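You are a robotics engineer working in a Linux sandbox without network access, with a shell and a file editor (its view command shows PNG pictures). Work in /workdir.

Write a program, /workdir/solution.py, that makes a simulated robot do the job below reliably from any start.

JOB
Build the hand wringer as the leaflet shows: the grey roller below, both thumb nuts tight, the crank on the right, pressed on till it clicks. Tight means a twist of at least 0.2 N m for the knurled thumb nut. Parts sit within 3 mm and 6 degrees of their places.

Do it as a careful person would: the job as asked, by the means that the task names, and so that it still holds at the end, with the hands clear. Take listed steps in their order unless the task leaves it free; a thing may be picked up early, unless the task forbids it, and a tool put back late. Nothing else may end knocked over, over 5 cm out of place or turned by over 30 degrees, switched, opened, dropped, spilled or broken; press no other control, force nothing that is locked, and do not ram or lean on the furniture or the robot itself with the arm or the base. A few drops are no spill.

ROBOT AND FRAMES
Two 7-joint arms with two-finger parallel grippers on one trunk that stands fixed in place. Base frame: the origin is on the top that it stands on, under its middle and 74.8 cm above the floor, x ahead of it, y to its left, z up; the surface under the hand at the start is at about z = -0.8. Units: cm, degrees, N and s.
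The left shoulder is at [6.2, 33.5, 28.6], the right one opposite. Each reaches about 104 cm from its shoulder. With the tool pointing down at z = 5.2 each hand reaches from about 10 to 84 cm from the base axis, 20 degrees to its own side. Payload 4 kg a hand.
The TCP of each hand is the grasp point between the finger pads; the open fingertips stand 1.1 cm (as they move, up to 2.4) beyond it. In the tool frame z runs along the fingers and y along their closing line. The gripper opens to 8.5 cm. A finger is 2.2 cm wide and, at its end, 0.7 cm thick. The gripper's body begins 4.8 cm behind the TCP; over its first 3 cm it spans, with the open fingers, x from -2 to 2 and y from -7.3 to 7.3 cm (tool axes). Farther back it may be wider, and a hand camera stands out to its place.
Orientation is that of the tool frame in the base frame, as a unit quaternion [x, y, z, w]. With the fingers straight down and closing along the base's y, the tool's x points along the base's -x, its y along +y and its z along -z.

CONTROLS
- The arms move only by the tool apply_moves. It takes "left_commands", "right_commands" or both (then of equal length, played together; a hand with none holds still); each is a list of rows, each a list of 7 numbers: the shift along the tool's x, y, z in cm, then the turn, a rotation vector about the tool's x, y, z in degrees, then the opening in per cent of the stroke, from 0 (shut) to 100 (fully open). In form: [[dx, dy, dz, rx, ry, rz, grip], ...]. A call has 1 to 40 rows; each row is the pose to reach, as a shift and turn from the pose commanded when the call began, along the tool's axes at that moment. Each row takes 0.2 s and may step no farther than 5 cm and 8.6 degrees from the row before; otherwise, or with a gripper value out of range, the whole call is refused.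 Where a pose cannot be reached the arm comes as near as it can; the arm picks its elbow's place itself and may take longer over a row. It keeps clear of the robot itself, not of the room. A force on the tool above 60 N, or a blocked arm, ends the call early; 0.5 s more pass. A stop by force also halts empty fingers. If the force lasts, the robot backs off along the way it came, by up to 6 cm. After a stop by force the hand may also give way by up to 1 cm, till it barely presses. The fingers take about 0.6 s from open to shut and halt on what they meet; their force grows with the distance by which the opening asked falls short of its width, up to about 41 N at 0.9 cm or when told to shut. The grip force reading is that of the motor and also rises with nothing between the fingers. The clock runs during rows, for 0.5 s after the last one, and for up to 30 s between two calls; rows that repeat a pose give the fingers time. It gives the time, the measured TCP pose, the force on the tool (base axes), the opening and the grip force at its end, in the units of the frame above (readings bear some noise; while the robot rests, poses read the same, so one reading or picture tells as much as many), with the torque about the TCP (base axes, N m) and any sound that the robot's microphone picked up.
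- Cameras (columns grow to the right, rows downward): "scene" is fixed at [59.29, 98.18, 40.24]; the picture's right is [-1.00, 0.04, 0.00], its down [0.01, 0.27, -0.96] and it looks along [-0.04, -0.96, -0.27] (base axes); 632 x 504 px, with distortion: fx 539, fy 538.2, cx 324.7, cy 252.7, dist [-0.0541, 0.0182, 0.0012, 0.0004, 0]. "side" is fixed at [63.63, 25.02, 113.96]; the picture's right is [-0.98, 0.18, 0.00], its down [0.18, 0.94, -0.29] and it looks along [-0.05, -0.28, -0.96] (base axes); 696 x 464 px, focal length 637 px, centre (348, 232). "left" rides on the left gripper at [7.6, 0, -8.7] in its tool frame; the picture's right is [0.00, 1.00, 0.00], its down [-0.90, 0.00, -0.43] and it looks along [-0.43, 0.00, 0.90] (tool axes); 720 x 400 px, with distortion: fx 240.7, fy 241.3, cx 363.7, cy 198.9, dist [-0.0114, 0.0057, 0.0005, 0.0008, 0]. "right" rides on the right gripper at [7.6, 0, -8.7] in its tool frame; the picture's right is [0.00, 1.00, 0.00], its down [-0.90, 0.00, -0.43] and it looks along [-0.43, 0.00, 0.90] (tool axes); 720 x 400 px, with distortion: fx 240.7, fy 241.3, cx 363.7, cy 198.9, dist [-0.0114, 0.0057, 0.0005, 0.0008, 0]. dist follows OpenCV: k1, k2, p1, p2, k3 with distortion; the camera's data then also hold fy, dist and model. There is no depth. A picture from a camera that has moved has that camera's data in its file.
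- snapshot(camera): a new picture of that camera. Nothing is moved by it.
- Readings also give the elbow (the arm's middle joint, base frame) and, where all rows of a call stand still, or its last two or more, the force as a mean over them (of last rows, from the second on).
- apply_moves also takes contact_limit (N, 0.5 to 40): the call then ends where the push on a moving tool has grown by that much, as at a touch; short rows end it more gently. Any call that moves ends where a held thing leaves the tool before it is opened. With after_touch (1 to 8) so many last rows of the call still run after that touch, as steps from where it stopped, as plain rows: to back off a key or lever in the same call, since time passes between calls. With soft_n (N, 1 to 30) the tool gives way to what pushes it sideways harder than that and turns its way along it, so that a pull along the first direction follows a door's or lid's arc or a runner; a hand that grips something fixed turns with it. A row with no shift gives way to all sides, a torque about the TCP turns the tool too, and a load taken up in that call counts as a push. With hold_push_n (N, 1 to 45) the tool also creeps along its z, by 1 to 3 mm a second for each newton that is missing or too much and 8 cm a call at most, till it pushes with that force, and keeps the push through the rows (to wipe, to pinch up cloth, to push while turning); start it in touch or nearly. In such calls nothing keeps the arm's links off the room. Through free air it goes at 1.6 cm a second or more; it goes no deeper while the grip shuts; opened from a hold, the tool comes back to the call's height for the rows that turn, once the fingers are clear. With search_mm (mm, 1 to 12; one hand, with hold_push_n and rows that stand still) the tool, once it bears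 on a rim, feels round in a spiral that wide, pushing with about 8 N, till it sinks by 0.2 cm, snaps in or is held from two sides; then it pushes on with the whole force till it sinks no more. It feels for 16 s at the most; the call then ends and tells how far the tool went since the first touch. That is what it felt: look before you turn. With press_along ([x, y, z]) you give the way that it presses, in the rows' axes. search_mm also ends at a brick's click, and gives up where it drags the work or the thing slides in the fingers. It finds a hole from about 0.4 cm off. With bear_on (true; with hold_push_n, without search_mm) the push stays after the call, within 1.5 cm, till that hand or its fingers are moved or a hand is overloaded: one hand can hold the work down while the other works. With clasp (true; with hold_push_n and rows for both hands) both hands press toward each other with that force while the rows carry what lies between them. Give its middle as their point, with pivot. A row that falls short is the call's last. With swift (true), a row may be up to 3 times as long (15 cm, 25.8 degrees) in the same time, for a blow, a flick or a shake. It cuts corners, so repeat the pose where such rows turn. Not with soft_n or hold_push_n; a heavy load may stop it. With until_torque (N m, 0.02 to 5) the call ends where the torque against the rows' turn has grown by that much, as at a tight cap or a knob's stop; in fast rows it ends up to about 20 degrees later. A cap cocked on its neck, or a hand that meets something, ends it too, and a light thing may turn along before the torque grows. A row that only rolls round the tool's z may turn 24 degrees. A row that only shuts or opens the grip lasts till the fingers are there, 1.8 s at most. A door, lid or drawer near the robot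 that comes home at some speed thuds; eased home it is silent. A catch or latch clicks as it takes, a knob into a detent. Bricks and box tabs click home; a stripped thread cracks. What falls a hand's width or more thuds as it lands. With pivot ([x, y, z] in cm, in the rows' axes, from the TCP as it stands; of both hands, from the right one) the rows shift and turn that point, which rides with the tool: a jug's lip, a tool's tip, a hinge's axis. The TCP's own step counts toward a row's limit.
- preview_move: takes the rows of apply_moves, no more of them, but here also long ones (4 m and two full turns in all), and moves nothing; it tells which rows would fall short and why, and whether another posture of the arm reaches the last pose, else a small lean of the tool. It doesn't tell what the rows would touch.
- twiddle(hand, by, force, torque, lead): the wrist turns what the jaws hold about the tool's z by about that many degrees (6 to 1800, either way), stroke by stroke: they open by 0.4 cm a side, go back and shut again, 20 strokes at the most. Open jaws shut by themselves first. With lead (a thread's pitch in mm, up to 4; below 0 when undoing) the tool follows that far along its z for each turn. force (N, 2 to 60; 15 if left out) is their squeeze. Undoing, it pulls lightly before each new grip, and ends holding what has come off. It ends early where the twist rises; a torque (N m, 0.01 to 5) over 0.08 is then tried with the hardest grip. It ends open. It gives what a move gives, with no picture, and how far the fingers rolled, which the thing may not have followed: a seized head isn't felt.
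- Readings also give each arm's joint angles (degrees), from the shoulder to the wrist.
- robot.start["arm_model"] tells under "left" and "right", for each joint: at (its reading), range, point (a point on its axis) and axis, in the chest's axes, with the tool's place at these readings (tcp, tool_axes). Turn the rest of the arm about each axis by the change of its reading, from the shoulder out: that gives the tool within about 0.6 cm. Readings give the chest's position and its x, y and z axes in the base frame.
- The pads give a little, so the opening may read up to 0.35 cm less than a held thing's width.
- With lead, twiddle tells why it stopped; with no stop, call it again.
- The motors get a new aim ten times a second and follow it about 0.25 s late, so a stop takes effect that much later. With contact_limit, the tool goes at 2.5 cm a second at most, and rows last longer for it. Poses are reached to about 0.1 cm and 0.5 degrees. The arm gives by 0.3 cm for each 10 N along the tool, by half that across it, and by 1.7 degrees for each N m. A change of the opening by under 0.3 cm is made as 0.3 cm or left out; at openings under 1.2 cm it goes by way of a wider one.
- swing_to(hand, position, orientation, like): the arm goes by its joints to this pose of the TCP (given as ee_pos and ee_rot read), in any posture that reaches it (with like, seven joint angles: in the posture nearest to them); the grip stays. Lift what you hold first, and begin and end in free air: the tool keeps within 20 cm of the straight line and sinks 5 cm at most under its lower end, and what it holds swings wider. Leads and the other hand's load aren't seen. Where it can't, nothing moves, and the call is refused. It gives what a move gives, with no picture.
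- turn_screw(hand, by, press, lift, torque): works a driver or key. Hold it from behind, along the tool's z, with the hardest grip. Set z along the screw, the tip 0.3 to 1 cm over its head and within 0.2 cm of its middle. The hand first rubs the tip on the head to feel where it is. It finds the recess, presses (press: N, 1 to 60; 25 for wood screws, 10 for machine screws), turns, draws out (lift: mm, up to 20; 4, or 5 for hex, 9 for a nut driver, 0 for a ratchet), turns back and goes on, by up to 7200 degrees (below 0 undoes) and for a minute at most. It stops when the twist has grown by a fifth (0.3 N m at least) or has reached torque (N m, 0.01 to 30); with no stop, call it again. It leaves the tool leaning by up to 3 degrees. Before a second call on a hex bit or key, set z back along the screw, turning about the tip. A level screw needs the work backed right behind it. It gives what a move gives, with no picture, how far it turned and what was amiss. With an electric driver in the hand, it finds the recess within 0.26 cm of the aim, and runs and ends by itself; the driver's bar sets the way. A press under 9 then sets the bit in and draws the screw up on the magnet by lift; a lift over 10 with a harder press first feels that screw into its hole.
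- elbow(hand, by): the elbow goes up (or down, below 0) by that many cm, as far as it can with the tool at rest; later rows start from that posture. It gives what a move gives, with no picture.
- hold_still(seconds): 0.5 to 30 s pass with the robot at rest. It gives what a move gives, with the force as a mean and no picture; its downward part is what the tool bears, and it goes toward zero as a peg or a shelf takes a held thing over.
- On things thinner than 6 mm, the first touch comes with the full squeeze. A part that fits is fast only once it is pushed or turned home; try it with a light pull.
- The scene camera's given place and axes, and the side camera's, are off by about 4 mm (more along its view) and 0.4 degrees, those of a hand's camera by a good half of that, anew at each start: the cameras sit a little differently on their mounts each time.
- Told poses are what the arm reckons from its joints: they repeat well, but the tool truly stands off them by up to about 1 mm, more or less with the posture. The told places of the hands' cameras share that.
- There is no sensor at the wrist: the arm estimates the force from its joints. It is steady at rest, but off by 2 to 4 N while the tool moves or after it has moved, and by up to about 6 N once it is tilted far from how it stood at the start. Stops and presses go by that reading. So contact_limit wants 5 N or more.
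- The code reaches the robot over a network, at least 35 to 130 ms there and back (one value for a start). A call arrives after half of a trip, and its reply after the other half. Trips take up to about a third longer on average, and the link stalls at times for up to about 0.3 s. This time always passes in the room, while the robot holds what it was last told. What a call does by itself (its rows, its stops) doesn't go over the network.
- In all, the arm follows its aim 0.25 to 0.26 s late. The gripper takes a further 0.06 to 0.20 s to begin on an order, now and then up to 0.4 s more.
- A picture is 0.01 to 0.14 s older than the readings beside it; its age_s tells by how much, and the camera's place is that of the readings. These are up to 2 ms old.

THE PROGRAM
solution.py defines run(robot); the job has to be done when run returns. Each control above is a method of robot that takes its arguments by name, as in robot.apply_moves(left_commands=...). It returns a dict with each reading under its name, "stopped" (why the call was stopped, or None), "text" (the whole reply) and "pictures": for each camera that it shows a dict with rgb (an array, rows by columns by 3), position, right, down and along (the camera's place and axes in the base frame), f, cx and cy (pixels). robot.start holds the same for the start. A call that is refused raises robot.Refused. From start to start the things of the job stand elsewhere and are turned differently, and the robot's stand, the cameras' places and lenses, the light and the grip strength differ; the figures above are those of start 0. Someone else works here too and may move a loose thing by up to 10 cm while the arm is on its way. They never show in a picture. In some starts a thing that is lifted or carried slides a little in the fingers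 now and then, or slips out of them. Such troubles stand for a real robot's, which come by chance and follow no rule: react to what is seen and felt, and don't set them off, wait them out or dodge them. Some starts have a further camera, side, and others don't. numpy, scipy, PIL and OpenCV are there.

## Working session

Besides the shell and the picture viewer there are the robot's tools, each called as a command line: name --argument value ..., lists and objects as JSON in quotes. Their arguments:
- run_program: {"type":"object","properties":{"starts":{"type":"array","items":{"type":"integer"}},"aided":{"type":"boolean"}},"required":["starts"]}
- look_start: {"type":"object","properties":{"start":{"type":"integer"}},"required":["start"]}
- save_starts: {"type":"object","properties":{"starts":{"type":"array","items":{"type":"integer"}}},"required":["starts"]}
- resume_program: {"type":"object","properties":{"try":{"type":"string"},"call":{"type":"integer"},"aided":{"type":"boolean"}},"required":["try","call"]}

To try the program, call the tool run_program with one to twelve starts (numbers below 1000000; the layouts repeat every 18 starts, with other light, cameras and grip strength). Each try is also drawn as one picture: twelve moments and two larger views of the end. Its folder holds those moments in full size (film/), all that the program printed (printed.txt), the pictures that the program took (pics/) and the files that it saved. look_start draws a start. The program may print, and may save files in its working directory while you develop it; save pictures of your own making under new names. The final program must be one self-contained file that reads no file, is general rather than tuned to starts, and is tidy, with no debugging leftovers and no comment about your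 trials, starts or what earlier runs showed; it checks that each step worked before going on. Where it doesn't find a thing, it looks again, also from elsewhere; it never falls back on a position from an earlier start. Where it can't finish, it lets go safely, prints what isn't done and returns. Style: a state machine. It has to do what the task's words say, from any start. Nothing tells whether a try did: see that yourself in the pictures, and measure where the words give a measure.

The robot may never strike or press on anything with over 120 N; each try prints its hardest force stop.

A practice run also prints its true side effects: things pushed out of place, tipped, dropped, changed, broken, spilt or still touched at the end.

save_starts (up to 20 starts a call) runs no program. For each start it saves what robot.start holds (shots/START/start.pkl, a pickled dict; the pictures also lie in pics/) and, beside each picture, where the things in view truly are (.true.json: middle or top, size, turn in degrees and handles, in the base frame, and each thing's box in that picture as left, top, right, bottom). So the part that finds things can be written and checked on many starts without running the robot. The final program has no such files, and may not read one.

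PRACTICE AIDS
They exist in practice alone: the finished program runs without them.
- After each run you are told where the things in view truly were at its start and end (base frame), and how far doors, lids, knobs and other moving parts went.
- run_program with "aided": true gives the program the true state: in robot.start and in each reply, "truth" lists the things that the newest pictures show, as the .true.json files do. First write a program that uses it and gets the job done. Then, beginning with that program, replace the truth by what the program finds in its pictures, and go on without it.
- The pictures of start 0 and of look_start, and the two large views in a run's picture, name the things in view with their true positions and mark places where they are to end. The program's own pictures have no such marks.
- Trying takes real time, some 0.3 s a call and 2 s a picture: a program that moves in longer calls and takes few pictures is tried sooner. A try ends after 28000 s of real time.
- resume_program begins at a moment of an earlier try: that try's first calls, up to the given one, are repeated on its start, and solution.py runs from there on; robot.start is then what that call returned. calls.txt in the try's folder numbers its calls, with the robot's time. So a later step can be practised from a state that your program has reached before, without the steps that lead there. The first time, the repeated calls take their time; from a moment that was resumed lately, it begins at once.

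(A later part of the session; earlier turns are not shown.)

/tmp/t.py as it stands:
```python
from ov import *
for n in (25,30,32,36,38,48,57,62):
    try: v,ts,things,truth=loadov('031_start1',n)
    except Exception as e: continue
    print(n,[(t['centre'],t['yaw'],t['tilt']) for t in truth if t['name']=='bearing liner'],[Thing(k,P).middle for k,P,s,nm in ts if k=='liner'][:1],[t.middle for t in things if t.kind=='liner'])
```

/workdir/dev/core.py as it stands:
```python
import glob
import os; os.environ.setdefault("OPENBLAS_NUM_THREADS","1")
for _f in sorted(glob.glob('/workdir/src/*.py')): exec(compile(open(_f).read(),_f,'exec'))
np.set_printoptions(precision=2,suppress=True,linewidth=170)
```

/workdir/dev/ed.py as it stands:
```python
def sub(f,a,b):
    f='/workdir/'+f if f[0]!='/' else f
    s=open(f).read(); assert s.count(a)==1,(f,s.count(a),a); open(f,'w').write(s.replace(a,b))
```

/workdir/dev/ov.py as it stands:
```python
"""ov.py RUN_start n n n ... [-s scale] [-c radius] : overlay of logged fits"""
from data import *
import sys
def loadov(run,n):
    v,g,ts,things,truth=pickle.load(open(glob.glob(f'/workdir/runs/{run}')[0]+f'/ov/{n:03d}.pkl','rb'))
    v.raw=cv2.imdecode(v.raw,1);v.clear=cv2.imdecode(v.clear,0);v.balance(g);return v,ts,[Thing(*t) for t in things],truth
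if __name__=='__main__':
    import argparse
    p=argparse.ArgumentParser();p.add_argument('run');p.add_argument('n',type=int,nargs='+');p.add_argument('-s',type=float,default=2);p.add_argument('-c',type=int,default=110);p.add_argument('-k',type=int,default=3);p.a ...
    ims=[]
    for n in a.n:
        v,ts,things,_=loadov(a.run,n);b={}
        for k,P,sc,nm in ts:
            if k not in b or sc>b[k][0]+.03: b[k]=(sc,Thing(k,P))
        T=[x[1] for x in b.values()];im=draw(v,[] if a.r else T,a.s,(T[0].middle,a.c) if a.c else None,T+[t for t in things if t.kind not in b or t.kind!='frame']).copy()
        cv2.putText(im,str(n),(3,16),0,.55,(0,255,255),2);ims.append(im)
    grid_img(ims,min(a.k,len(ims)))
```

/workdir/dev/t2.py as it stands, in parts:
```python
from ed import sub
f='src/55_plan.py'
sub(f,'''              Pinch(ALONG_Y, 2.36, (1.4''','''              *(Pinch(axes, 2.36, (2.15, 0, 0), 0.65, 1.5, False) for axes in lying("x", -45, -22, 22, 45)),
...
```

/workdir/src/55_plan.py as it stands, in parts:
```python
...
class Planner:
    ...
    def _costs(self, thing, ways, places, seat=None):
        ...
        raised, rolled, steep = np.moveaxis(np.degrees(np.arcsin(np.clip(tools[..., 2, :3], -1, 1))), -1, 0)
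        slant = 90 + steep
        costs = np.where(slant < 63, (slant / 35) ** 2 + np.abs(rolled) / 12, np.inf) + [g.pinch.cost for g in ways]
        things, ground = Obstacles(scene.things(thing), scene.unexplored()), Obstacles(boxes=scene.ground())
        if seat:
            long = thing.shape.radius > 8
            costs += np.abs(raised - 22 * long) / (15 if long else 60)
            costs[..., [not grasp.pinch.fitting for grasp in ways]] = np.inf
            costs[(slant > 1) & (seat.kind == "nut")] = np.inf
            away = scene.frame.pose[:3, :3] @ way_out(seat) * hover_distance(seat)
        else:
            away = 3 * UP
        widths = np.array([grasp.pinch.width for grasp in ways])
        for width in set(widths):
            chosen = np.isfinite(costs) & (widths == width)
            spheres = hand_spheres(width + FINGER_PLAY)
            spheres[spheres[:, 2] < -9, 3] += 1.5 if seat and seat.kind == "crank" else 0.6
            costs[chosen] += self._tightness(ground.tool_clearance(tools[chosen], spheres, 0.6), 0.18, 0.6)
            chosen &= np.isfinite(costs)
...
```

```bash
cd /workdir && sed -n 331,560p src/60_builder.py
```

```text
        if self.seat.kind == "nut":
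            self.arms.call("elbow", hand=hand, by=20)
        if self.arms.move(hand, self._tool_at(hover_distance(self.seat) - 1), self._tool_at(entry + 0.5),
                          contact_limit=self.TOUCH):
            raise Setback("it touched something over its seat")
        self._measure()
        return self.insert

    def insert(self):
        """Slides the part in, slowly where it enters and where it lands, until it is felt to bear on its seat."""
        hand, kind, entry = self.transfer.hand, self.seat.kind, entry_distance(self.seat)
        outs = np.r_[np.arange(entry + 0.5, entry - 0.6, -0.15), np.arange(entry - 0.7, 0.6, -0.5)]
        outs = np.r_[outs[outs > 0.5], np.arange(0.4, -0.55, -0.1)]
        way_in = line(self.arms.tool(hand), [self._tool_at(out) for out in outs[outs < max(self._out(), 0) + 0.1]])
        self.arms.play(hand, way_in, contact_limit=self.TOUCH)
        if kind == "crank":
            return self.press if self._out() < 0.5 else self.feel
        if kind != "nut" and (self._out() < 0.7 or (self._out() < 2 and self._is_home(self._seen_at_seat()))):
            return self.release
        return self.feel

    def _seen_at_seat(self):
        return self.scene.find_at_seat(self.seat, [self.arms.view(self.transfer.hand)])

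    def feel(self):
        """The part bears on something short of its seat: feels round for the way in; else lifts it and looks again."""
        hand, tool, out, nut = self.transfer.hand, self.arms.tool(self.transfer.hand), self._out(), self.seat.kind == "nut"
        self.arms.play(hand, [tool], hold_push_n=self.TOUCH, search_mm=2 if nut else 4,
                       press_along=(-self._way_out() @ tool[:3, :3]).tolist())
        if nut and self._out() < THREAD_RUN + 0.25:
            return self.ease
        sunk = not nut and self._out() < out - 0.15
        self.attempts += not sunk
        if self.attempts > 2:
            self._give_up_grasp()
            raise Setback(f"it jams {out:.1f} cm short of its seat")
        if sunk or (not nut and "two sides" in self.arms.reading["text"]):
            tool, aimed = self.arms.tool(hand), self._tool_at(self._out())
            self.in_hand = shift(*((aimed - tool)[:3, 3] @ tool[:3, :3])) @ self.in_hand
            return self.insert
        self._shift_hand(hand, (entry_distance(self.seat) + 0.5 - self._out()) * self._way_out())
        self._measure()
        return self.insert

    def _give_up_grasp(self):
        """Has the part put down and taken in another way before it is tried again."""
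        grasp = self.transfer.grasp
        self.planner.failures.append((self.transfer.hand, self._tool_at(0)))
        self.transfer = self.transfer._replace(grasp=grasp._replace(pinch=grasp.pinch._replace(fitting=False)))

    def _out(self):
        return self.scene.misfit(self.seat, self._held().pose)[0]

    def release(self):
        hand, part = self.transfer.hand, self._held()
        self._let_go(hand)
        seen = self._seen_at_seat()
        return self._done(seen) if self._is_home(seen) else self._lose(part)

    def _done(self, thing):
        place = inverse(self.scene.frame.pose) @ thing.pose
        self.scene.fitted[self.seat] = min(seated_poses(self.seat), key=lambda seated: apart(seated, place)[1])
        self.setbacks, self.sought = 0, None
        return self.choose

    # ---- the thumb nuts

    def ease(self):
        """Takes the strain off the nut on its stud before it is turned."""
        hand = self.transfer.hand
        for _ in range(3):
            self._shift_hand(hand, (self.arms.force(hand) - 3 * UP) / (2.5 * self.STIFFNESS))
        self._lose(self._held())
        wrist = self.arms.kinematics[hand].signs[6] * self.arms.joints(hand)[6]
        self.wound_back = self.arms.tool(hand) @ turn("z", -np.clip(wrist + STROKE / 2, 0, STROKE - 30))
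        self.attempts, self.tight = 0, False
        return self.spin

    def spin(self):
        """Gives the nut a quick stroke about its own axis, pressing lightly so that the thread takes."""
        hand, width = self.transfer.hand, self.transfer.grasp.pinch.width
        tool = self.arms.tool(hand)
        x, y, _ = carry(inverse(tool), self.transfer.thing.middle)
        rolls = np.linspace(0, STROKE - self._rolled(), 9)
        forth = [tool @ shift(x, y, min(roll / 200, 0.2)) @ turn("z", roll) @ shift(-x, -y) for roll in rolls]
        stopped = self.arms.play(hand, [*forth, forth[-1], *[shift(z=0.2) @ forth[-1]] * 2], [width - 0.2] * 11 + [width + 1.2])
        if stopped:
            raise Setback(f"turning it stopped: {stopped}")
        return self.centre

    def tighten(self):
        """Gives the nut a slow stroke; if the wrist feels more than the twist asked for, nips it up with the hardest grip."""
        self.tight = self._twist(STROKE, 1.25 * TIGHT, 20)
        if self.tight:
            self.tight = self._twist(30, 1.9 * TIGHT, 60) or self._twist(30, 1.25 * TIGHT, 20)
        return self.centre

    def _twist(self, degrees, torque, force):
        """Returns whether the twist reached the torque."""
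        hand = self.transfer.hand
        stopped = self.arms.call("twiddle", hand=hand, by=degrees, torque=torque, force=force, lead=10 * THREAD_PITCH)
        self.arms.asked[hand] = self.arms.opening(hand)
        if stopped and "torque asked" not in stopped:
            raise Setback(f"turning it stopped: {stopped}")
        return bool(stopped)

    def centre(self):
        """Rolls the open hand round the nut, looks at it from both sides, and sets the hand true for the next stroke."""
        hand, pinch = self.transfer.hand, self.transfer.grasp.pinch
        views, tool = [self.arms.view(hand)], self.arms.tool(hand)
        roll = STROKE * (self.tight and self._rolled() < STROKE / 2) - self._rolled()
        self.arms.play(hand, line(tool, tool @ lying("z", roll / 2, roll, roll), swivel=20))
        views.append(self.arms.view(hand))
        self.scene.follow_frame(views)
        nut = self.scene.find_at_seat(self.seat, views)
        out, aside, askew = self.scene.misfit(self.seat, nut.pose)
        self.attempts += 1
        if nut.score < GLIMPSED or aside > 0.3 or askew > 12:
            raise Setback("it is not on its stud")
        if self.tight:
            if not self.scene.is_seated(self.seat, nut):
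                raise Setback("it binds before it is down")
            self._shift_hand(hand, 4 * UP)
            return self._done(nut)
        if self.attempts > 2 * THREAD_RUN / THREAD_PITCH * 360 / STROKE:
            raise Setback("it does not get tight")
        self.transfer.thing.pose = nut.pose
        self._shift_hand(hand, nut.middle + (fingertip(pinch.width) - 0.2) * UP - self.arms.tool(hand)[:3, 3])
        return self.spin if out > 0.2 else self.tighten

    def _rolled(self):
        """How far the hand is through its stroke."""
        cosine, sine = (inverse(self.wound_back) @ self.arms.tool(self.transfer.hand))[:2, 0]
        return (np.degrees(np.arctan2(sine, cosine)) + 90) % 360 - 90

    # ---- the crank

    def back_up(self):
        """Sets the other hand against the far end of the shaft, since the frame stands loose."""
        hand, away = other(self.transfer.hand), -self._way_out()
        cost, tool = self.planner.backstop(hand, self.arms.body(self.transfer.hand))
        if np.isinf(cost):
            self._give_up_grasp()
            raise Setback("no hand can back the frame up")
        self.scout.go(hand, shift(*(Planner.BACK_OFF * away)) @ tool, 0, then=[tool])
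        self.backed = True
        self.arms.move(hand, shift(*away) @ tool, tool, step=0.5, contact_limit=self.TOUCH)
        return self.insert if self._on_its_way(self._held().pose) else self.align

    def _back_away(self):
        if self.backed:
            self.backed = False
            self._shift_hand(other(self.transfer.hand), -Planner.BACK_OFF * self._way_out())

    def press(self):
        """Presses ever harder between the two hands until the crank is heard to click, then eases off."""
        self.clicked = any(self._squeeze(push) for push in (8, 14, 19, 24, 28, 32, 36, 40, 43, 45))
        for _ in range(4):
            if self.arms.force(self.transfer.hand) @ self._way_out() > 6:
                self._squeeze(3)
        self._back_away()
        if not self.clicked:
            raise Setback("it did not click")
        return self.release

    def _squeeze(self, push):
        """Moves both hands along the shaft toward that push; returns whether a click was heard."""
        inward = {self.transfer.hand: -self._way_out(), other(self.transfer.hand): self._way_out()}
        self.arms.nudge_both({hand: way * min((push + self.arms.force(hand) @ way) / self.STIFFNESS, 0.5)
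                              for hand, way in inward.items()})
        return any(sound in str(self.arms.reading.get("heard")) for sound in ("snap", "click"))

    def turn_down(self):
        """Turns the crank by its hub toward hanging down, as the leaflet shows it."""
        hand, crank, frame = self.transfer.hand, self._held(), self.scene.frame.pose
        angle = np.degrees(rotation_vector(inverse(crank.pose) @ frame @ self.transfer.goal)[0])
        hub, sways = pose(frame[:3, :3], crank.pose[:3, 3]), np.linspace(0, angle, int(abs(angle) / 4) + 2)
        self.arms.play(hand, hub @ lying("x", *sways, angle) @ inverse(hub) @ self.arms.tool(hand))
        return self.release

    def _crank_angle(self, place):
        return np.degrees(rotation_vector(inverse(self.scene.frame.pose) @ place)[0])

    # ---- trouble and the end

    def recover(self):
        """Gets the hands clear after a setback; goes on with the part if it is still held, else looks for it."""
        self._back_away()
        if self.in_hand is not None and self._holding():
            self._draw_clear()
            return self.replan
        if self.in_hand is not None:
            self.transfer.thing.pose = self.arms.tool(self.transfer.hand) @ self.in_hand
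            self._lose(self.transfer.thing)
        if self.transfer and self.sought is self.transfer.thing:
            self._free_hand()
        return self.inspect if self.sought else self.choose if self.surveys else self.first_survey

    def _free_hand(self):
        """Lowers whatever is between the fingers until it bears on something, and lets go."""
        hand = self.transfer.hand
        if self.arms.asked[hand] == 0 and self.arms.opening(hand) > 0.2:
            self._shift_hand(hand, -self.arms.tool(hand)[2, 3] * UP, contact_limit=5)
        self._let_go(hand)

    def give_up(self):
        """Puts down what is still held."""
        with contextlib.suppress(Setback):
            self._back_away()
            if self.in_hand is not None:
                self._draw_clear()
                self.lay_down()
        with contextlib.suppress(Setback):
            if self.transfer:
                self._free_hand()
        return self.finish

    def finish(self):
        """Takes the hands clear and tells what is not done."""
        for hand in HANDS if self.scene.board else ():
            with contextlib.suppress(Setback):
                self.scout.rest(hand)
        left = [seat.name for seat in SEATS if seat not in self.scene.fitted]
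        print("Not done: " + ", ".join(left) if left else "The wringer is built.")


def run(robot):
    Builder(robot).run()
```

```bash
cd /workdir && cat src/40_scene.py && cat dev/t.py
```

```text
# ---------------------------------------------------------------- what is known of the room

class Scene:
    """The frame, what stands round it, the loose parts and those already fitted."""

    SEARCH_ORDER = (("yellow roller",), ("grey roller",), ("bar",), ("crank",), ("liner",), ("block", "nut"), ("spring",))

    def __init__(self, shoulders):
        self.fixed = [Thing("mast", np.eye(4))] + [Thing("column", shift(x, y)) for x, y, _ in shoulders]
        self.board = self.frame = self.leaflet = None
        self.loose, self.phantoms = [], []
        self.fitted = {}

    def things(self, without=None):
        fitted = [Thing(seat.kind, self.frame.pose @ place) for seat, place in self.fitted.items()]
        return [t for t in (self.frame, self.leaflet, *self.fixed, *fitted, *self.loose) if t not in (None, without)]

    def ground(self):
        """The board and the table, as boxes."""
        return [(self.board.pose @ shift(z=-5), (*BOARD_HALF, 5)),
                (self.board.pose @ shift(z=-5 - BOARD_THICKNESS), (150, 150, 5))]

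    def unexplored(self):
        """Boxes over the space that the cameras have not shown to be free."""
        boxes = [(self.board.pose @ shift(side * (beyond + 40)), (40, 150, height))
                 for side in (-1, 1) for beyond, height in ((57, 23), (66, 48))]
        boxes.append((self.board.pose @ shift(y=85), (150, 40, 21)))
        if self.leaflet is None:
            boxes.append((self.board.pose @ shift(0, 27, 11) @ turn("x", -30), (36, 5, 16)))
        return boxes

    def find_frame(self, views):
        """Looks for the frame anywhere in front of the robot; returns whether it was found."""
        area = self.board or Thing("board", shift(52, 0, 0.4) @ turn("z", 90))
        known = [t for t in (self.leaflet, *self.fixed, *self.loose) if t is not None]
        steps, heights = np.linspace(-4.5, 4.5, 15), (0,) if self.board else (-0.8, 0, 0.8)
        frame = Thing("frame", area.pose)
        for spot in likely_spots("frame", views, known, area)[:2]:
            poses = area.pose @ shift(*spot) @ resting("frame", np.eye(4), np.arange(-90, 90, 5))
            frame = best(frame, search("frame", views, known, poses, lattice(steps, steps, heights), slack=2.5,
                                       spread=LEVEL if self.board else (2, 2, 0.3, 0.02, 0.02, 20)))
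        if frame.score > GLIMPSED:
            self.frame = frame
        return frame.score > GLIMPSED and self._find_front(views)

    def _find_front(self, views):
        """Turns the frame's pose so that its FRONT label faces -y; returns whether the pictures show the label."""
        label, greens = lattice(np.linspace(-3, 3, 9), (-4.9, -4.5, -4.1), (0.95,)), []
        for place in (self.frame.pose, self.frame.pose @ turn("z", 180)):
            points = carry(place, label)
            seen = np.concatenate([view.look_up(view.paint("green"), view.project(points))
                                   [in_sight(view, points, [self.frame])] for view in views])
            greens.append((seen.sum() + 5) / (len(seen) + 10))
        if abs(greens[0] - greens[1]) < 0.3:
            return False
        self.frame.pose = self.frame.pose @ turn("z", 180 * np.argmin(greens))
        self.board = self.board or Thing("board", self.frame.pose @ inverse(FRAME_ON_BOARD))
        return True

    def board_colour(self, views):
        points = carry(self.board.pose, lattice(np.arange(-35, 36), np.arange(-14, 15), (0,)))
        colours = np.vstack([sample(view.raw, view.project(points[in_sight(view, points, [self.frame])]))
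                             for view in views]) + 1.0
        red, _, blue = np.log(colours / colours[:, 1:2]).T
        return np.median(colours[np.argsort(np.hypot(red, blue + 0.06))[:len(colours) * 3 // 4]], axis=0)

    def find_fixtures(self, views):
        """The wooden fittings of the board, and the leaflet behind it."""
        self.fixed += [Thing(kind, self.board.pose @ shift(x, y)) for kind, x, y in BOARD_FITTINGS]
        poses = [self.board.pose @ shift(x, y, -BOARD_THICKNESS) @ turn("z", yaw)
                 for x, y, yaw in lattice(np.arange(-18, 19, 6), (26, 32, 38), np.arange(-18, 19, 6))]
        middle = Thing("leaflet", poses[len(poses) // 2])
        facing = sorted(views, key=lambda view: -Outline(middle, view).share)[:4]
        steps = np.linspace(-3, 3, 9)
        leaflet = search("leaflet", facing, [self.frame], poses, lattice(steps, steps, (0,)), slack=4)
        if leaflet.score > 0.3:
            # Its printed grid resembles its own edges, so the colour decides where along its plane it stands.
            xs, rises = np.arange(-42, 42.1, 1.0), np.array([0.1, 0.3, 0.5, 0.7])
            sheet = carry(leaflet.pose, [(x, 15 * rise - 9.5, 26.4 * rise) for x in xs for rise in rises])
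            votes = sum(view.look_up(view.paint("white") - view.paint("wood"), view.project(sheet))
                        * in_sight(view, sheet, [self.frame, *self.fixed]) for view in views)
            votes = np.clip(votes.reshape(len(xs), -1).sum(axis=1), -4, 1)
            place = leaflet.pose @ shift(xs[np.convolve(votes, np.ones(43), "same").argmax()])
            self.leaflet = fit("leaflet", place, views, [self.frame], LEVEL, reaches=(12, 12, 8, 6, 4, 3))

    def missing(self):
        """How many parts of each kind are neither fitted nor known to lie somewhere."""
        return Counter(seat.kind for seat in SEATS if seat not in self.fitted) - Counter(t.kind for t in self.loose)

    def find_parts(self, views, centre=None, radius=np.inf, thorough=True):
        """Looks for the missing parts, everywhere or round a point."""
        centre = np.zeros(2) if centre is None else carry(inverse(self.board.pose), centre)[:2]
        for kinds in self.SEARCH_ORDER:
            wanted, found, sure = Counter({kind: self.missing()[kind] for kind in kinds}), [], []
            for spot in likely_spots(kinds[0], views, self.things(), self.board, centre, radius) if +wanted else ():
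                thing = identify(list(+wanted), spot, views, self.things() + sure, self.board, self.frame, thorough)
                if any(thing.overlaps(known) for known in self.things() + sure):
                    continue
                if thing.score > SURE:
                    sure.append(thing)
                    wanted[thing.kind] -= 1
                elif thing.score > LIKELY and not any(thing.overlaps(phantom) for phantom in self.phantoms):
                    found.append(thing)
            for thing in sorted(sure + found, key=lambda thing: -thing.score):
                if self.missing()[thing.kind] and not any(thing.overlaps(known) for known in self.things()):
                    self.loose.append(thing)

    def follow_frame(self, views, others=()):
        """Fits the frame anew where it stood; returns whether the pictures still show it there."""
        level = inverse(self.board.pose) @ self.frame.pose
        level = self.board.pose @ shift(*level[:2, 3]) @ turn("z", np.degrees(np.arctan2(level[1, 0], level[0, 0])))
        others, steps = [*self.things(self.frame), *others], np.linspace(-1.5, 1.5, 15)
        if max(Outline(self.frame, view, others).share for view in views) < 0.15:
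            return True
        frame = fit("frame", level, views, others, (0.3, 0.3, 0.08, 0.1, 0.1, 2))
        for reach, enough in ((1, SURE), (3, GLIMPSED)):
            if frame.score < enough:
                moved = search("frame", views, others, level @ lying("z", *range(-6 * reach, 6 * reach + 1, 2)),
                               reach * lattice(steps, steps, (0,)), slack=1.5 * reach)
                frame = moved if moved.score > max(frame.score + 0.04, GLIMPSED) else frame
        if frame.score > FRAME_KEPT:
            self.frame = frame
        return frame.score > FRAME_KEPT

    def find_at_seat(self, seat, views):
        """The best fit of a part in its seat or somewhere on the way to it."""
        aside = np.linspace(-0.3, 0.3, 5)
        offsets = lattice(aside, aside, np.arange(-0.2, hover_distance(seat) - 1, 0.15))
        offsets = np.roll(offsets, seat.kind == "crank", axis=1) @ self.frame.pose[:3, :3].T
        places, others = self.frame.pose @ seated_poses(seat), self.things()
        spin = 10 * (seat.kind == "crank")
        seated = search(seat.kind, views, others, places, np.zeros((1, 3)), (0.05, 0.05, 0.05, 1.5 + spin, 1.5, 1.5), places[0])
        elsewhere = search(seat.kind, views, others, places, offsets, (0.2, 0.2, 0.2, 4 + spin, 4, 4), places[0])
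        return elsewhere if elsewhere.score > seated.score + 0.06 else seated

    def is_seated(self, seat, thing):
        out, aside, askew = self.misfit(seat, thing.pose)
        return thing.score > LIKELY and abs(out) < 0.25 and aside < 0.25 and askew < 5

    def misfit(self, seat, place):
        """How far a pose is out of a seat along the way in, how far it is beside that way, and how far askew."""
        local = inverse(self.frame.pose) @ place
        offset = local[:3, 3] - seat.position
        axes = [SPIN_AXIS.get(seat.kind, 0)] if seat.kind in (*SPIN_AXIS, "crank") else [0, 2]
        askew = np.degrees(np.arccos(min(1.0, *np.abs(local[axes, axes]))))
        return offset @ way_out(seat), np.linalg.norm(np.cross(offset, way_out(seat))), askew
from st import *
for r in('045_start146','045_start156','045_start161','045_start154'):
  for f in sorted(glob.glob(f'../runs/{r}/st*turn_down.pkl'))[:1]:
   for a0 in (None,-120,150):
    B=builder(f[8:]);F=B.scene.frame.pose;t=B.transfer.thing
    if a0: t.pose=F@shift(*B.seat.position)@turn('x',a0)
    while abs(a:=B._crank_angle(t.pose))>1:
        T=B.planner.turning(t,-a);t.pose=F@T.goal
        print(round(a),'->',round(B._crank_angle(t.pose)),T.hand[0],round(180-lean(T.start@T.grasp.tool)),round(180-lean(t.pose@T.grasp.tool)),end=' | ')
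    print()
```

```bash
cd /workdir && cat src/50_arms.py src/58_scout.py
```

```text
# ---------------------------------------------------------------- moving the arms

DOWN = turn("y", 180)
AT_REST = {hand: shift(41, side * 39, 44) @ turn("z", 180) @ DOWN for hand, side in zip(HANDS, (1, -1))}
NO_SPHERES = np.zeros((0, 4))


def other(hand):
    return HANDS[1 - HANDS.index(hand)]


class Arms:
    """The robot's two arms and its cameras: readings, straight moves and planned travel."""

    MARGIN = 1.5

    def __init__(self, robot):
        self.robot, self.reading = robot, robot.start
        chest = pose(np.array(robot.start["chest axes"]).T, robot.start["chest position"])
        self.kinematics = {hand: Kinematics(robot.start["arm_model"][hand], chest) for hand in HANDS}
        self.asked = {hand: FULL_OPENING for hand in HANDS}
        self.corrections = {camera: np.eye(4) for camera in (*HANDS, "scene", "side")}
        self.gains = {camera: np.ones(3) for camera in self.corrections}
        self.mounts = {hand: self._camera_on_tool(hand, robot.start["pictures"][hand]) for hand in HANDS}
        self.random = np.random.default_rng(0)

    def tool(self, hand):
        return pose(Rotation.from_quat(self.reading[f"{hand}_ee_rot"]).as_matrix(), self.reading[f"{hand}_ee_pos"])

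    def joints(self, hand):
        return np.array(self.reading[f"{hand}_joint angles"])

    def opening(self, hand):
        return self.reading[f"{hand}_opening"]

    def force(self, hand):
        return np.array(self.reading[f"{hand}_force"])

    def body(self, hand, joints=None):
        """A few large spheres (x, y, z, radius) over an arm, as it stands or with other joint angles."""
        coarse = np.array([(0, -3.5, -2, 4.5), (0, 3.5, -2, 4.5), (0, 0, -8, 7.5), (5, 0, -13, 7), (0, 0, -23, 5.5)])
        (centres,), radii = self.kinematics[hand].spheres(self.joints(hand) if joints is None else joints, coarse)
        return np.c_[centres, radii]

    def _camera_on_tool(self, hand, picture):
        return carry(inverse(self.tool(hand)), picture["position"])

    def _snapshot(self, camera):
        """A picture; a hand's camera takes it anew while its arm is still on the move."""
        for _ in range(6):
            picture = self.robot.snapshot(camera=camera)["pictures"][camera]
            if camera not in HANDS or np.linalg.norm(self._camera_on_tool(camera, picture) - self.mounts[camera]) < 0.13:
                break
            self.call("hold_still", seconds=0.7)
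        return picture

    def view(self, camera, picture=None):
        view = View(camera, picture or self._snapshot(camera), self.corrections[camera], self.gains[camera])
        for hand in HANDS:
            if hand == camera:
                view.mask_gripper(self.tool(hand), self.opening(hand))
            else:
                (centres,), radii = self.kinematics[hand].spheres(self.joints(hand), hand_spheres(self.opening(hand)))
                view.mask_spheres(centres, radii)
        return view

    def call(self, control, **arguments):
        """Runs one of the robot's controls; returns why it stopped early, if it did."""
        try:
            self.reading = getattr(self.robot, control)(**arguments)
        except self.robot.Refused as refusal:
            raise Setback(f"{control} was refused: {refusal}") from refusal
        return self.reading["stopped"]

    def play(self, hand, tools, opening=None, **options):
        """Plays one row for each tool pose, with one opening or one a row; returns why that stopped early, if it did."""
        openings = np.clip(np.resize(self.asked[hand] if opening is None else opening, len(tools)), 0, FULL_OPENING)
        self.asked[hand] = openings[-1]
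        for first in range(0, len(tools), 40):
            steps = inverse(tools[first - 1] if first else self.tool(hand)) @ np.array(tools[first:first + 40])
            rows = np.c_[steps[:, :3, 3], np.degrees(rotation_vector(steps)), 100 * openings[first:first + 40] / FULL_OPENING]
            stopped = self.call("apply_moves", **{f"{hand}_commands": rows.round(4).tolist()}, **options)
            distance, angle = apart(self.tool(hand), tools[first + len(steps) - 1])
            if stopped or ("out of reach" in self.reading["text"] and (distance > 0.4 or angle > 2)):
                return stopped or "out of reach"
        return None

    def move(self, hand, *ends, step=4.5, **options):
        return self.play(hand, line(self.tool(hand), ends, step), **options)

    def nudge_both(self, offsets):
        """Shifts the two hands at once, each by its small offset, with the fingers shut."""
        rows = {f"{hand}_commands": [[*(share * offset @ self.tool(hand)[:3, :3]), 0, 0, 0, 0] for share in (0.3, 0.7, 1, 1)]
                for hand, offset in offsets.items()}
        return self.call("apply_moves", **rows)

    def set_fingers(self, hand, opening):
        return self.play(hand, [self.tool(hand)], opening)

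    def travel(self, hand, goal, obstacles, on_tool, then=(), opening=None):
        """Takes the tool to the goal round the groups of obstacles, in a posture that can go on through the poses of then."""
        merit, tools, postures = -np.inf, None, None
        for route in self._routes(hand, goal, obstacles, on_tool, line(goal, then, 2.0)):
            if route[0] > merit:
                merit, tools, postures = route
            if merit >= self.MARGIN:
                break
        if postures is None:
            raise Setback(f"there is no clear way for the {hand} arm")
        if tools is None:
            self.play(hand, [self.tool(hand)], opening)
            for joints, tool in zip(postures, self.kinematics[hand].forward(postures)[0]):
                if self.call("swing_to", hand=hand, position=tool[:3, 3].tolist(), like=joints.tolist(),
                             orientation=Rotation.from_matrix(tool[:3, :3]).as_quat().tolist()):
                    raise Setback(f"the {hand} arm was stopped: {self.reading['stopped']}")
            tools = line(self.tool(hand), [goal])
        stopped = self.play(hand, [*tools, goal], opening)
        distance, angle = apart(self.tool(hand), goal)
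        if stopped or distance > 0.8 or angle > 3:
            raise Setback(f"the {hand} arm fell short by {distance:.1f} cm: {stopped or 'out of reach'}")

    def _routes(self, hand, goal, obstacles, on_tool, then):
        """Ways as (merit, tool poses, postures); without tool poses where rows would lead to a poor posture."""
        kinematics, start = self.kinematics[hand], self.joints(hand)
        (ends,), (awkward,) = kinematics.postures(goal)
        slack = kinematics.slack(ends)
        costs = awkward + np.abs(ends - start).max(axis=1) / 120 + np.maximum(15 - slack, 0) / 4
        for index in [i for i in np.argsort(costs) if slack[i] > 0][:6]:
            onward = kinematics.follow(ends[index], [goal, *then])
            if onward is None or obstacles[0].clearance(*kinematics.spheres(onward, NO_SPHERES)).min() < 0.3:
                continue
            for corners in self._detours(kinematics, start, onward[0]):
                path = np.vstack([np.linspace(a, b, int(np.abs(b - a).max()) + 2) for a, b in itertools.pairwise(corners)])
                margin = self._margin(kinematics, path, obstacles, on_tool, (0, -1))
                if margin < 0.4:
                    continue
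                tools = self._rows(self.tool(hand), kinematics.forward(path)[0], goal)
                margin -= self._stray(np.array(tools)[:, :2, 3]) / 40
                taken = kinematics.follow(start, tools + then)
                postures = np.array([b for a, b in itertools.pairwise(corners) if b is not a])
                if taken is not None and self._margin(kinematics, [start, *taken], obstacles, NO_SPHERES, (0,)) > 0.3:
                    yield margin, tools, postures
                yield margin - 1, None, postures
                if margin >= self.MARGIN:
                    break

    def _detours(self, kinematics, start, end):
        """Rows of postures from start to end: straight, then over ever greater heights, then by random ways."""
        yield [start, end]
        for righting, height in itertools.product((0, 1), (14, 17.5, 21, 24.5, 28, 32, 37, 42)):
            raised = [self._raised(kinematics, joints, height, righting) for joints in (start, end)]
            yield [start, *raised, end]
        for _ in range(25):
            height, righting = self.random.uniform((15, 0), (40, 1))
            raised = [self._raised(kinematics, joints, height, righting) for joints in (start, end)]
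            middle = np.mean(raised, axis=0) + self.random.normal(0, [25, 20, 15, 20, 15, 20, 40])
            if kinematics.slack(middle) > 5:
                yield [start, raised[0], middle, raised[1], end]

    @staticmethod
    def _raised(kinematics, joints, height, righting):
        """The posture with the tool lifted to a height and rid of a share of its lean, drawn in as far as that needs."""
        tool = kinematics.forward(joints)[0][0]
        swing = Rotation.from_rotvec(righting * Rotation.align_vectors([-UP], [tool[:3, 2]])[0].as_rotvec())
        lift, righted = height - tool[2, 3], pose(swing.as_matrix() @ tool[:3, :3], tool[:3, 3])
        inward = unit((kinematics.shoulder - tool[:3, 3]) * [1, 1, 0])
        for pull in (0, 0.25, 0.5, 1.0) if lift > 0 else ():
            taken = kinematics.follow(joints, line(tool, [shift(*(lift * (UP + pull * inward))) @ righted], 8))
            if taken is not None and kinematics.slack(taken[-1]) > 3:
                return taken[-1]
        return joints

    def _margin(self, kinematics, path, obstacles, on_tool, ends):
        """The gap that a path keeps; it may shrink toward the given ends, where the hand is meant to be near things."""
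        centres, radii = kinematics.spheres(path, on_tool)
        margin = self.MARGIN
        for group in obstacles:
            gaps = group.clearance(centres, radii, self.MARGIN + 0.2)
            excused = [gaps[end] - 0.15 + 0.15 * np.linalg.norm(centres[:, 0] - centres[end, 0], axis=1) for end in ends]
            margin = gaps[gaps < np.min(excused, axis=0)].min(initial=margin)
        return margin

    @staticmethod
    def _stray(places):
        """How much wider than a fair bow a path swings out from the straight line between its ends."""
        aside = np.linalg.norm(places[:, None] - np.linspace(places[0], places[-1], 30), axis=2).min(axis=1).max()
        return max(aside - 7 - 0.2 * np.linalg.norm(places[-1] - places[0]), 0)

    @staticmethod
    def _rows(start, tools, goal):
        """Thins a dense path out to the longest steps that a row allows."""
        kept = [start]
        for tool, following in zip(tools, [*tools[1:], goal]):
            distance, angle = apart(kept[-1], following)
            if distance > 4.8 or angle > 8.4:
                kept.append(tool)
        return line(start, [*kept[1:], goal], 4.9, 8.5)



# ---------------------------------------------------------------- getting about and looking round

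class Scout:
    """Takes one arm at a time through the scene, with the other out of the way, and picks places to look from."""

    def __init__(self, scene, arms, planner):
        self.scene, self.arms, self.planner = scene, arms, planner
        self.samples = {hand: arms.view(hand, arms.robot.start["pictures"][hand]) for hand in HANDS}
        self.shunned = Obstacles()

    def shun(self, thing):
        """Keeps the hands off where a part was last believed to be, and off where it may have got to."""
        x, y, _ = carry(inverse(self.scene.board.pose), thing.middle)
        half_sizes = (11, 11, min(2 * thing.shape.radius, TALLEST_PART))
        self.shunned = Obstacles([thing], [(self.scene.board.pose @ shift(x, y), half_sizes)])

    def obstacles(self, hand):
        return Obstacles(self.scene.things(), self.scene.ground() + self.scene.unexplored(), self.arms.body(other(hand)))

    def go(self, hand, goal, opening=None, load=NO_SPHERES, then=()):
        """Travels to a tool pose; one that cannot be reached is avoided from then on."""
        on_tool = np.vstack([hand_spheres(width) for width in (self.arms.opening(hand), opening) if width is not None])
        try:
            self.arms.travel(hand, goal, (self.obstacles(hand), self.shunned), np.vstack([on_tool, load]), then, opening)
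        except Setback:
            self.planner.failures.append((hand, then[0] if then else goal))
            raise

    def rest(self, hand):
        if not self._is_resting(hand):
            self.go(hand, AT_REST[hand])

    def _is_resting(self, hand):
        return apart(self.arms.tool(hand), AT_REST[hand])[0] < 2

    def survey(self):
        """Pictures of the whole board and the table round it."""
        board = self.scene.board.pose
        self.shunned = Obstacles(boxes=[(board, (52, 25, TALLEST_PART))])
        points = carry(board, lattice(np.arange(-50, 45, 4), np.arange(-20, 24, 4), (1,)))
        tools = [board @ shift(x, y, z) @ turn("z", yaw) @ DOWN @ turn("y", tilt) for x, y, z, yaw, tilt
                 in lattice(np.arange(-40, 41, 10), (-14, -4, 6), (19, 26), np.arange(0, 360, 45), (0, 18))]
        wanted = np.ones(len(points))
        return [view for hand in HANDS for view in self._look_over(hand, np.array(tools), points, wanted, 4, 32)]

    def inspect(self, centre, radius):
        """Close pictures of what lies round a point, from several sides."""
        ring = lathe("z", [(0, radius), (0, radius / 2), (2, 0)], centre, sides=8)
        tools = np.array([shift(*centre) @ turn("z", yaw) @ DOWN @ turn("y", tilt) @ shift(-3, 0, -back) for yaw, tilt, back
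                          in lattice(np.arange(0, 360, 20), (-30, -10, 10, 30, 50), radius / 2 + np.array([8, 12, 20]))])
        hand = max(HANDS, key=lambda hand: (self.planner.strain(hand, tools) < 2.5).sum()
                   * (1 if self._is_resting(hand) else 1.6))
        return self._look_over(hand, tools, ring, np.ones(len(ring)), 2 if radius < 6 else 4, 22)

    def _look_over(self, hand, tools, points, wanted, count, near):
        """Takes each picture from where it shows the most of the points that are still wanted."""
        self.rest(other(hand))
        sample, views = self.samples[hand], []
        costs = self.planner.strain(hand, tools) + self.arms.random.uniform(0, 0.5, len(tools))
        usable = costs < 3
        for obstacles in (self.obstacles(hand), self.shunned):
            usable[usable] = obstacles.tool_clearance(tools[usable], hand_spheres(FULL_OPENING)) > 2
        tools, costs = tools[usable], costs[usable]
        postures = self.arms.kinematics[hand].postures(tools)[0][:, 0]
        eyes = np.array([sample.moved_to(tool).pose[:3, 3] for tool in tools])

        def shown(index, things=()):
            sharpness = np.minimum(1, (near / np.linalg.norm(points - eyes[index], axis=1)) ** 2)
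            return in_sight(sample.moved_to(tools[index]), points, things) * sharpness

        gains = np.array([shown(index) for index in range(len(tools))])
        for _ in range(min(count + 3, len(tools))):
            effort = 0.02 * costs + np.abs(postures - self.arms.joints(hand)).max(axis=1) / 2500
            leading = np.argsort(effort - gains @ wanted / wanted.sum())[:25]
            gains[leading] = [shown(index, self.scene.things()) for index in leading]
            index = leading[(effort - gains @ wanted / wanted.sum())[leading].argmin()]
            costs[np.linalg.norm(eyes - eyes[index], axis=1) < 12] += 10
            try:
                self.go(hand, tools[index], FULL_OPENING)
            except Setback as setback:
                print(f"looking from elsewhere: {setback}")
                continue
            wanted *= 1 - 0.6 * gains[index]
            views.append(self.arms.view(hand))
            if len(views) == count:
                break
        if not views:
            raise Setback(f"the {hand} arm found no place to look from")
        return views
```

```bash
cd /workdir && grep -n "def seated_poses" -A14 src/25_parts.py; grep -n "SEATS" -B3 -A16 src/25_parts.py | sed -n 1,50p
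```

```text
79:def seated_poses(seat):
80-    """A part's poses in its seat; the crank goes on with its arm pointing any way."""
81-    return [shift(*seat.position) @ turn("x", angle) for angle in range(0, 360 if seat.kind == "crank" else 1, 15)]
82-
83-
84-def way_out(seat):
85-    """The direction, in the frame's axes, from which a part goes to its seat."""
86-    return np.array([1.0, 0, 0]) if seat.kind == "crank" else UP
87-
88-
89-def hover_distance(seat):
90-    """How far from its seat a part is clear of the whole frame."""
91-    return 4.5 if seat.kind == "crank" else STUD_TOP + 2.2 - seat.position[2]
92-
93-
64-# Where each part belongs in the frame's axes, in the leaflet's order, and the height at which it starts to go in.
65-Seat = namedtuple("Seat", "name kind position entry")
66-SIDES = (("left", -1), ("right", 1))
67:SEATS = (
68-    *(Seat(f"{name} liner", "liner", (side * POST_X, 0, 2.2), POST_TOP) for name, side in SIDES),
69-    Seat("grey roller", "grey roller", (0, 0, 3.97), POST_TOP + 0.6),
70-    Seat("yellow roller", "yellow roller", (0, 0, 7.97), POST_TOP + 0.6),
71-    *(Seat(f"{name} pressure block", "block", (side * POST_X, 0, 8.6), POST_TOP - 1.0) for name, side in SIDES),
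72-    *(Seat(f"{name} spring", "spring", (side * POST_X, 0, 11.68), 13.6) for name, side in SIDES),
73-    Seat("top bar", "bar", (0, 0, 14.1), STUD_TOP),
74-    *(Seat(f"{name} thumb nut", "nut", (side * POST_X, -side * STUD_Y, 14.8), STUD_TOP) for name, side in SIDES),
75-    Seat("crank", "crank", (11.15, 0, 7.97), 12.8),
76-)
77-
78-
79-def seated_poses(seat):
80-    """A part's poses in its seat; the crank goes on with its arm pointing any way."""
81-    return [shift(*seat.position) @ turn("x", angle) for angle in range(0, 360 if seat.kind == "crank" else 1, 15)]
82-
83-
```

```bash
cd /workdir/dev && python3 - <<'E'
from ed import sub
sub('src/55_plan.py', '''            costs[(slant > 1) & (seat.kind == "nut")] = np.inf
''', '''            costs[(slant > 1) & (seat.kind == "nut")] = np.inf
            costs += (seat.kind == "crank") * (1 - poses[..., 2, 2, None]) ** 3
''')
E
cat wrap.py; cat sum.py
```

```text
"""dev wrapper: logs states, fits, calls; saves overlays and resumable state"""
import sys,os,pickle,time,traceback,json,glob
sys.path.insert(0,'/workdir/dev')
import core
from core import *
from data import draw,NAMES
CFG=json.load(open('/workdir/dev/cfg.json'))
DROPPED=set()
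class Proxy:
    def __init__(s,r,n=0): s._r=r;s.start=r.start;s.Refused=r.Refused;s.n=n;s.truth=r.start.get('truth');s.t=0
    def __getattr__(s,name):
        f=getattr(s._r,name)
        def g(**k):
            s.n+=1;r=f(**k);s.truth=r.get('truth') or s.truth;s.t=r.get('time',s.t)
            if name!='snapshot':
                h=k.get('hand') or ('left' if 'left_commands' in k else 'right');t=r['text']
                extra=[l for l in t.split('\n') if not l.startswith(('left_','right_','chest','time','left joints','right joints'))]
                if r['stopped'] or name!='apply_moves' or len(k)>1 or extra or CFG.get('all'):
                    print(f"      #{s.n} {name} {h} {({a:b for a,b in k.items() if 'comm' not in a and a not in('hand','position','orientation','like')})} F{r[h+'_force']} M{r[h+'_torque']} o{r[h+'_opening']} p{r[h+'_ee_pos']}",' | '.join(extra)[:400])
                if name in('twiddle','elbow'): print('      joints',r[h+'_joint angles'],r[h+'_ee_rot'])
                if name=='swing_to': print('      like',np.round(k['like']),'got',r[h+'_joint angles'])
            return r
        return g
def tr(P,thing):
    n={v:k for k,v in NAMES.items()};n['frame']='wringer frame'
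    c=[t for t in (P.truth or []) if t['name']==n.get(thing.kind)]
    if not c: return ''
    t=min(c,key=lambda t:np.linalg.norm(thing.middle-t['centre']))
    return f" err{thing.middle-t['centre']} tilt{lean(thing.pose):.0f}/{t['tilt']} yaw{(np.degrees(np.arctan2(thing.pose[1,0],thing.pose[0,0]))-t['yaw']+45)%90-45:.1f}"
def run(robot):
    out=sys.stdout;sys.stdout=open('log.txt','w',buffering=1)
    try: run2(robot)
    except Exception: traceback.print_exc(file=sys.stdout)
    finally: sys.stdout=out
    print(''.join(l for l in open('log.txt') if l[0] not in ' =')[-1500:])
def run2(robot):
    P=Proxy(robot);depth=[0];os.makedirs('ov',exist_ok=True);pend={}
    def spy(name):
        f=getattr(core,name)
        def g(*a,**k):
            depth[0]+=1
            try: t=f(*a,**k)
            finally: depth[0]-=1
            if depth[0]==0 and t.kind not in('holder','leaflet','board') and (name!='identify' or t.score>.45):
                views=a[1] if name=='search' else a[2];d=''
                if name=='fit':
                    ax=a[5] if len(a)>5 else shift(*t.middle);D=inverse(ax)@t.pose@inverse(a[1])@ax;d=f' d{D[:3,3]}{np.degrees(rotation_vector(D)).round(1)}'
                print(f'    {name} {t.kind} {t.score:.2f}{d}{tr(P,t)}'+(f' at{t.middle.round(1)} lean{lean(t.pose):.0f}' if name=='identify' else ''))
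                if name=='search' and k.get('slack')==1: name2='held'
                else: name2=name
                if len(views)==1: pend.setdefault(P.n,[views[0],[]])[1].append((t.kind,t.pose,t.score,name2))
            return t
        setattr(core,name,g)
    for n in('fit','search','identify'): spy(n)
    if 'arm_model' not in robot.start or robot.start['time']>0:
        d=pickle.load(open(CFG['resume'],'rb'));now=robot.start;P.start=d['start'];B=Builder(P);P.n=d['n']
        B.arms.reading=d['reading'];B.arms.asked,B.arms.corrections,B.arms.gains=d['arms'];B.scene.__dict__.update(d['scene']);B.__dict__.update(d['b']);state=getattr(B,d['state']);N={s.name:s for s in SEATS};B.seat=N[B.seat.name];B.scene.fitted={N[s.name]:p for s,p in B.scene.fitted.items()}
        pass
    else: B=Builder(P);state=B.find_frame
    def flush():
        for n,(v,ts) in pend.items():
            w=copy.copy(v);w.image=None;w._paints={};w._edges={};w.raw=cv2.imencode('.png',v.raw)[1];w.clear=cv2.imencode('.png',v.clear)[1]
            pickle.dump((w,B.arms.gains[v.camera],ts,[(t.kind,t.pose) for t in B.scene.things()],P.truth),open(f'ov/{n:03d}.pkl','wb'))
        pend.clear()
    if CFG.get('exp'):
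        import importlib;importlib.import_module(CFG['exp']).go(B,P);flush();return
    def logged(f):
        def g():
            nm=f.__name__
            if nm=='approach':
                T=B.transfer;print(f'== {B.seat.name}: {T.hand} cost {T.cost:.1f} fitting {T.fitting} lean {180-lean(T.start@T.grasp.tool):.0f}>{180-lean(T.goal@T.grasp.tool):.0f} w{T.grasp.pinch.width}')
            print(f'  [{P.n}] {nm} t={P.t:.0f} cpu={time.process_time():.0f}',np.array(B.scene.misfit(B.seat,B.arms.tool(B.transfer.hand)@B.in_hand)) if B.in_hand is not None and B.transfer.fitting and nm not in('lift','carry_over') else '',flush=True)
            st={k:v for k,v in P.start.items()}
            if nm in('spin','tighten','centre'):
                h=B.transfer.hand;print('      p',B.arms.tool(h)[:3,3],'F',B.arms.force(h),'j7',B.arms.joints(h)[[0,6]],'ecc',carry(inverse(B.arms.tool(h)),B.transfer.thing.middle),'misfit',np.array(B.scene.misfit(B.seat,B.transfer.thing.pose)),[(t['centre'],t['yaw']) for t in P.truth or() if 'frame' in t['name'] or 'nut' in t['name'] and np.linalg.norm(B.transfer.thing.middle-t['centre'])<5])
            if nm in CFG['save']:
                pickle.dump(dict(start=st,n=P.n,reading={k:v for k,v in B.arms.reading.items() if k!='pictures'},arms=(B.arms.asked,B.arms.corrections,B.arms.gains),scene=B.scene.__dict__,b={k:v for k,v in B.__dict__.items() if k not in('arms','scene','planner','scout','first_views') and not callable(v)},state=nm),open(f'st{P.n:03d}_{nm}.pkl','wb'))
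            if nm==CFG.get('at','choose') and len(B.scene.fitted)>=CFG.get('stop',99): return None
            if nm=='insert' and B.attempts==0 and CFG.get('perturb'):
                a=np.random.uniform(0,7);d=CFG['perturb']*np.roll([np.cos(a),np.sin(a),0],B.seat.kind=='crank');print('    perturb',d);B.in_hand=shift(*(B.scene.frame.pose[:3,:3]@d@B.arms.tool(B.transfer.hand)[:3,:3]))@B.in_hand
            if nm=='carry_over' and B.seat.kind in CFG.get('drop',()) and B.seat.name not in DROPPED and B.transfer.fitting:
                DROPPED.add(B.seat.name);h=B.transfer.hand;play=B.arms.play
                def cut(hand,tools,*a,**k):
                    B.arms.play=play;n=max(1,int(len(tools)*np.random.uniform(*CFG.get('share',(.1,.9)))));play(hand,tools[:n]);play(hand,[B.arms.tool(h)],B.arms.opening(h)+1.2);play(hand,[B.arms.tool(h)],0);print('    dropped at',carry(inverse(B.scene.frame.pose),B.arms.tool(h)[:3,3]));return 'dropped'
                B.arms.play=cut
            try: nxt=f()
            finally: flush()
            return nxt
        g.__name__=f.__name__
        return g
    for nm in [n for n in vars(Builder) if not n.startswith('_') and callable(getattr(B,n)) and n!='run']: setattr(B,nm,logged(getattr(B,nm)))
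    B.find_frame=getattr(B,state.__name__)
    try: B.run()
    except Exception: traceback.print_exc(file=sys.stdout)
"""sum.py RUNNO... : one short digest per run"""
import sys,glob,re,itertools
for d in [d for n in sys.argv[1:] for d in sorted(glob.glob(f'/workdir/runs/{int(n):03d}_*'),key=lambda d:int(d.split('start')[1]))]:
    L=open(d+'/log.txt').read().split('\n');out=[];t=0;last='';cpu=0
    for l in L:
        m=re.match(r'  \[(\d+)\] (\w+) t=(\d+) cpu=(\d+)',l)
        if m:
            t=m[3];cpu=m[4]
            if m[2] in('inspect','survey','replan','recover','look_elsewhere','give_up','feel') or m[2]==last=='insert': out.append(f'{m[2][:4] if m[2]!="insert" else "JAM"}@{m[1]}')
            last=m[2]
        elif l.startswith('=='): out.append('|'+''.join(w[0] if i<len(l[3:].split(':')[0].split())-1 else w[:3].capitalize() for i,w in enumerate(l[3:].split(':')[0].split()))+('' if 'fitting True' in l else '(park)'))
        elif 'heard' in l: out.append('<'+re.search(r'heard: ([^|]*)',l)[1].strip()+'@'+re.search(r'#(\d+)',l)[1]+'>')
        elif 'swing_to' in l and l[0]==' ': out.append('sw')
        elif l and l[0]!=' ': out.append('['+l.split(': ',1)[-1][:70]+']')
    out=[k+(f'x{n}' if (n:=len(list(g)))>1 else '') for k,g in itertools.groupby(out)]
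    print(d.split('/')[-1],f'L{int(d.split("start")[1])%18} t={t} cpu={cpu}',' '.join(out)[:900])
```

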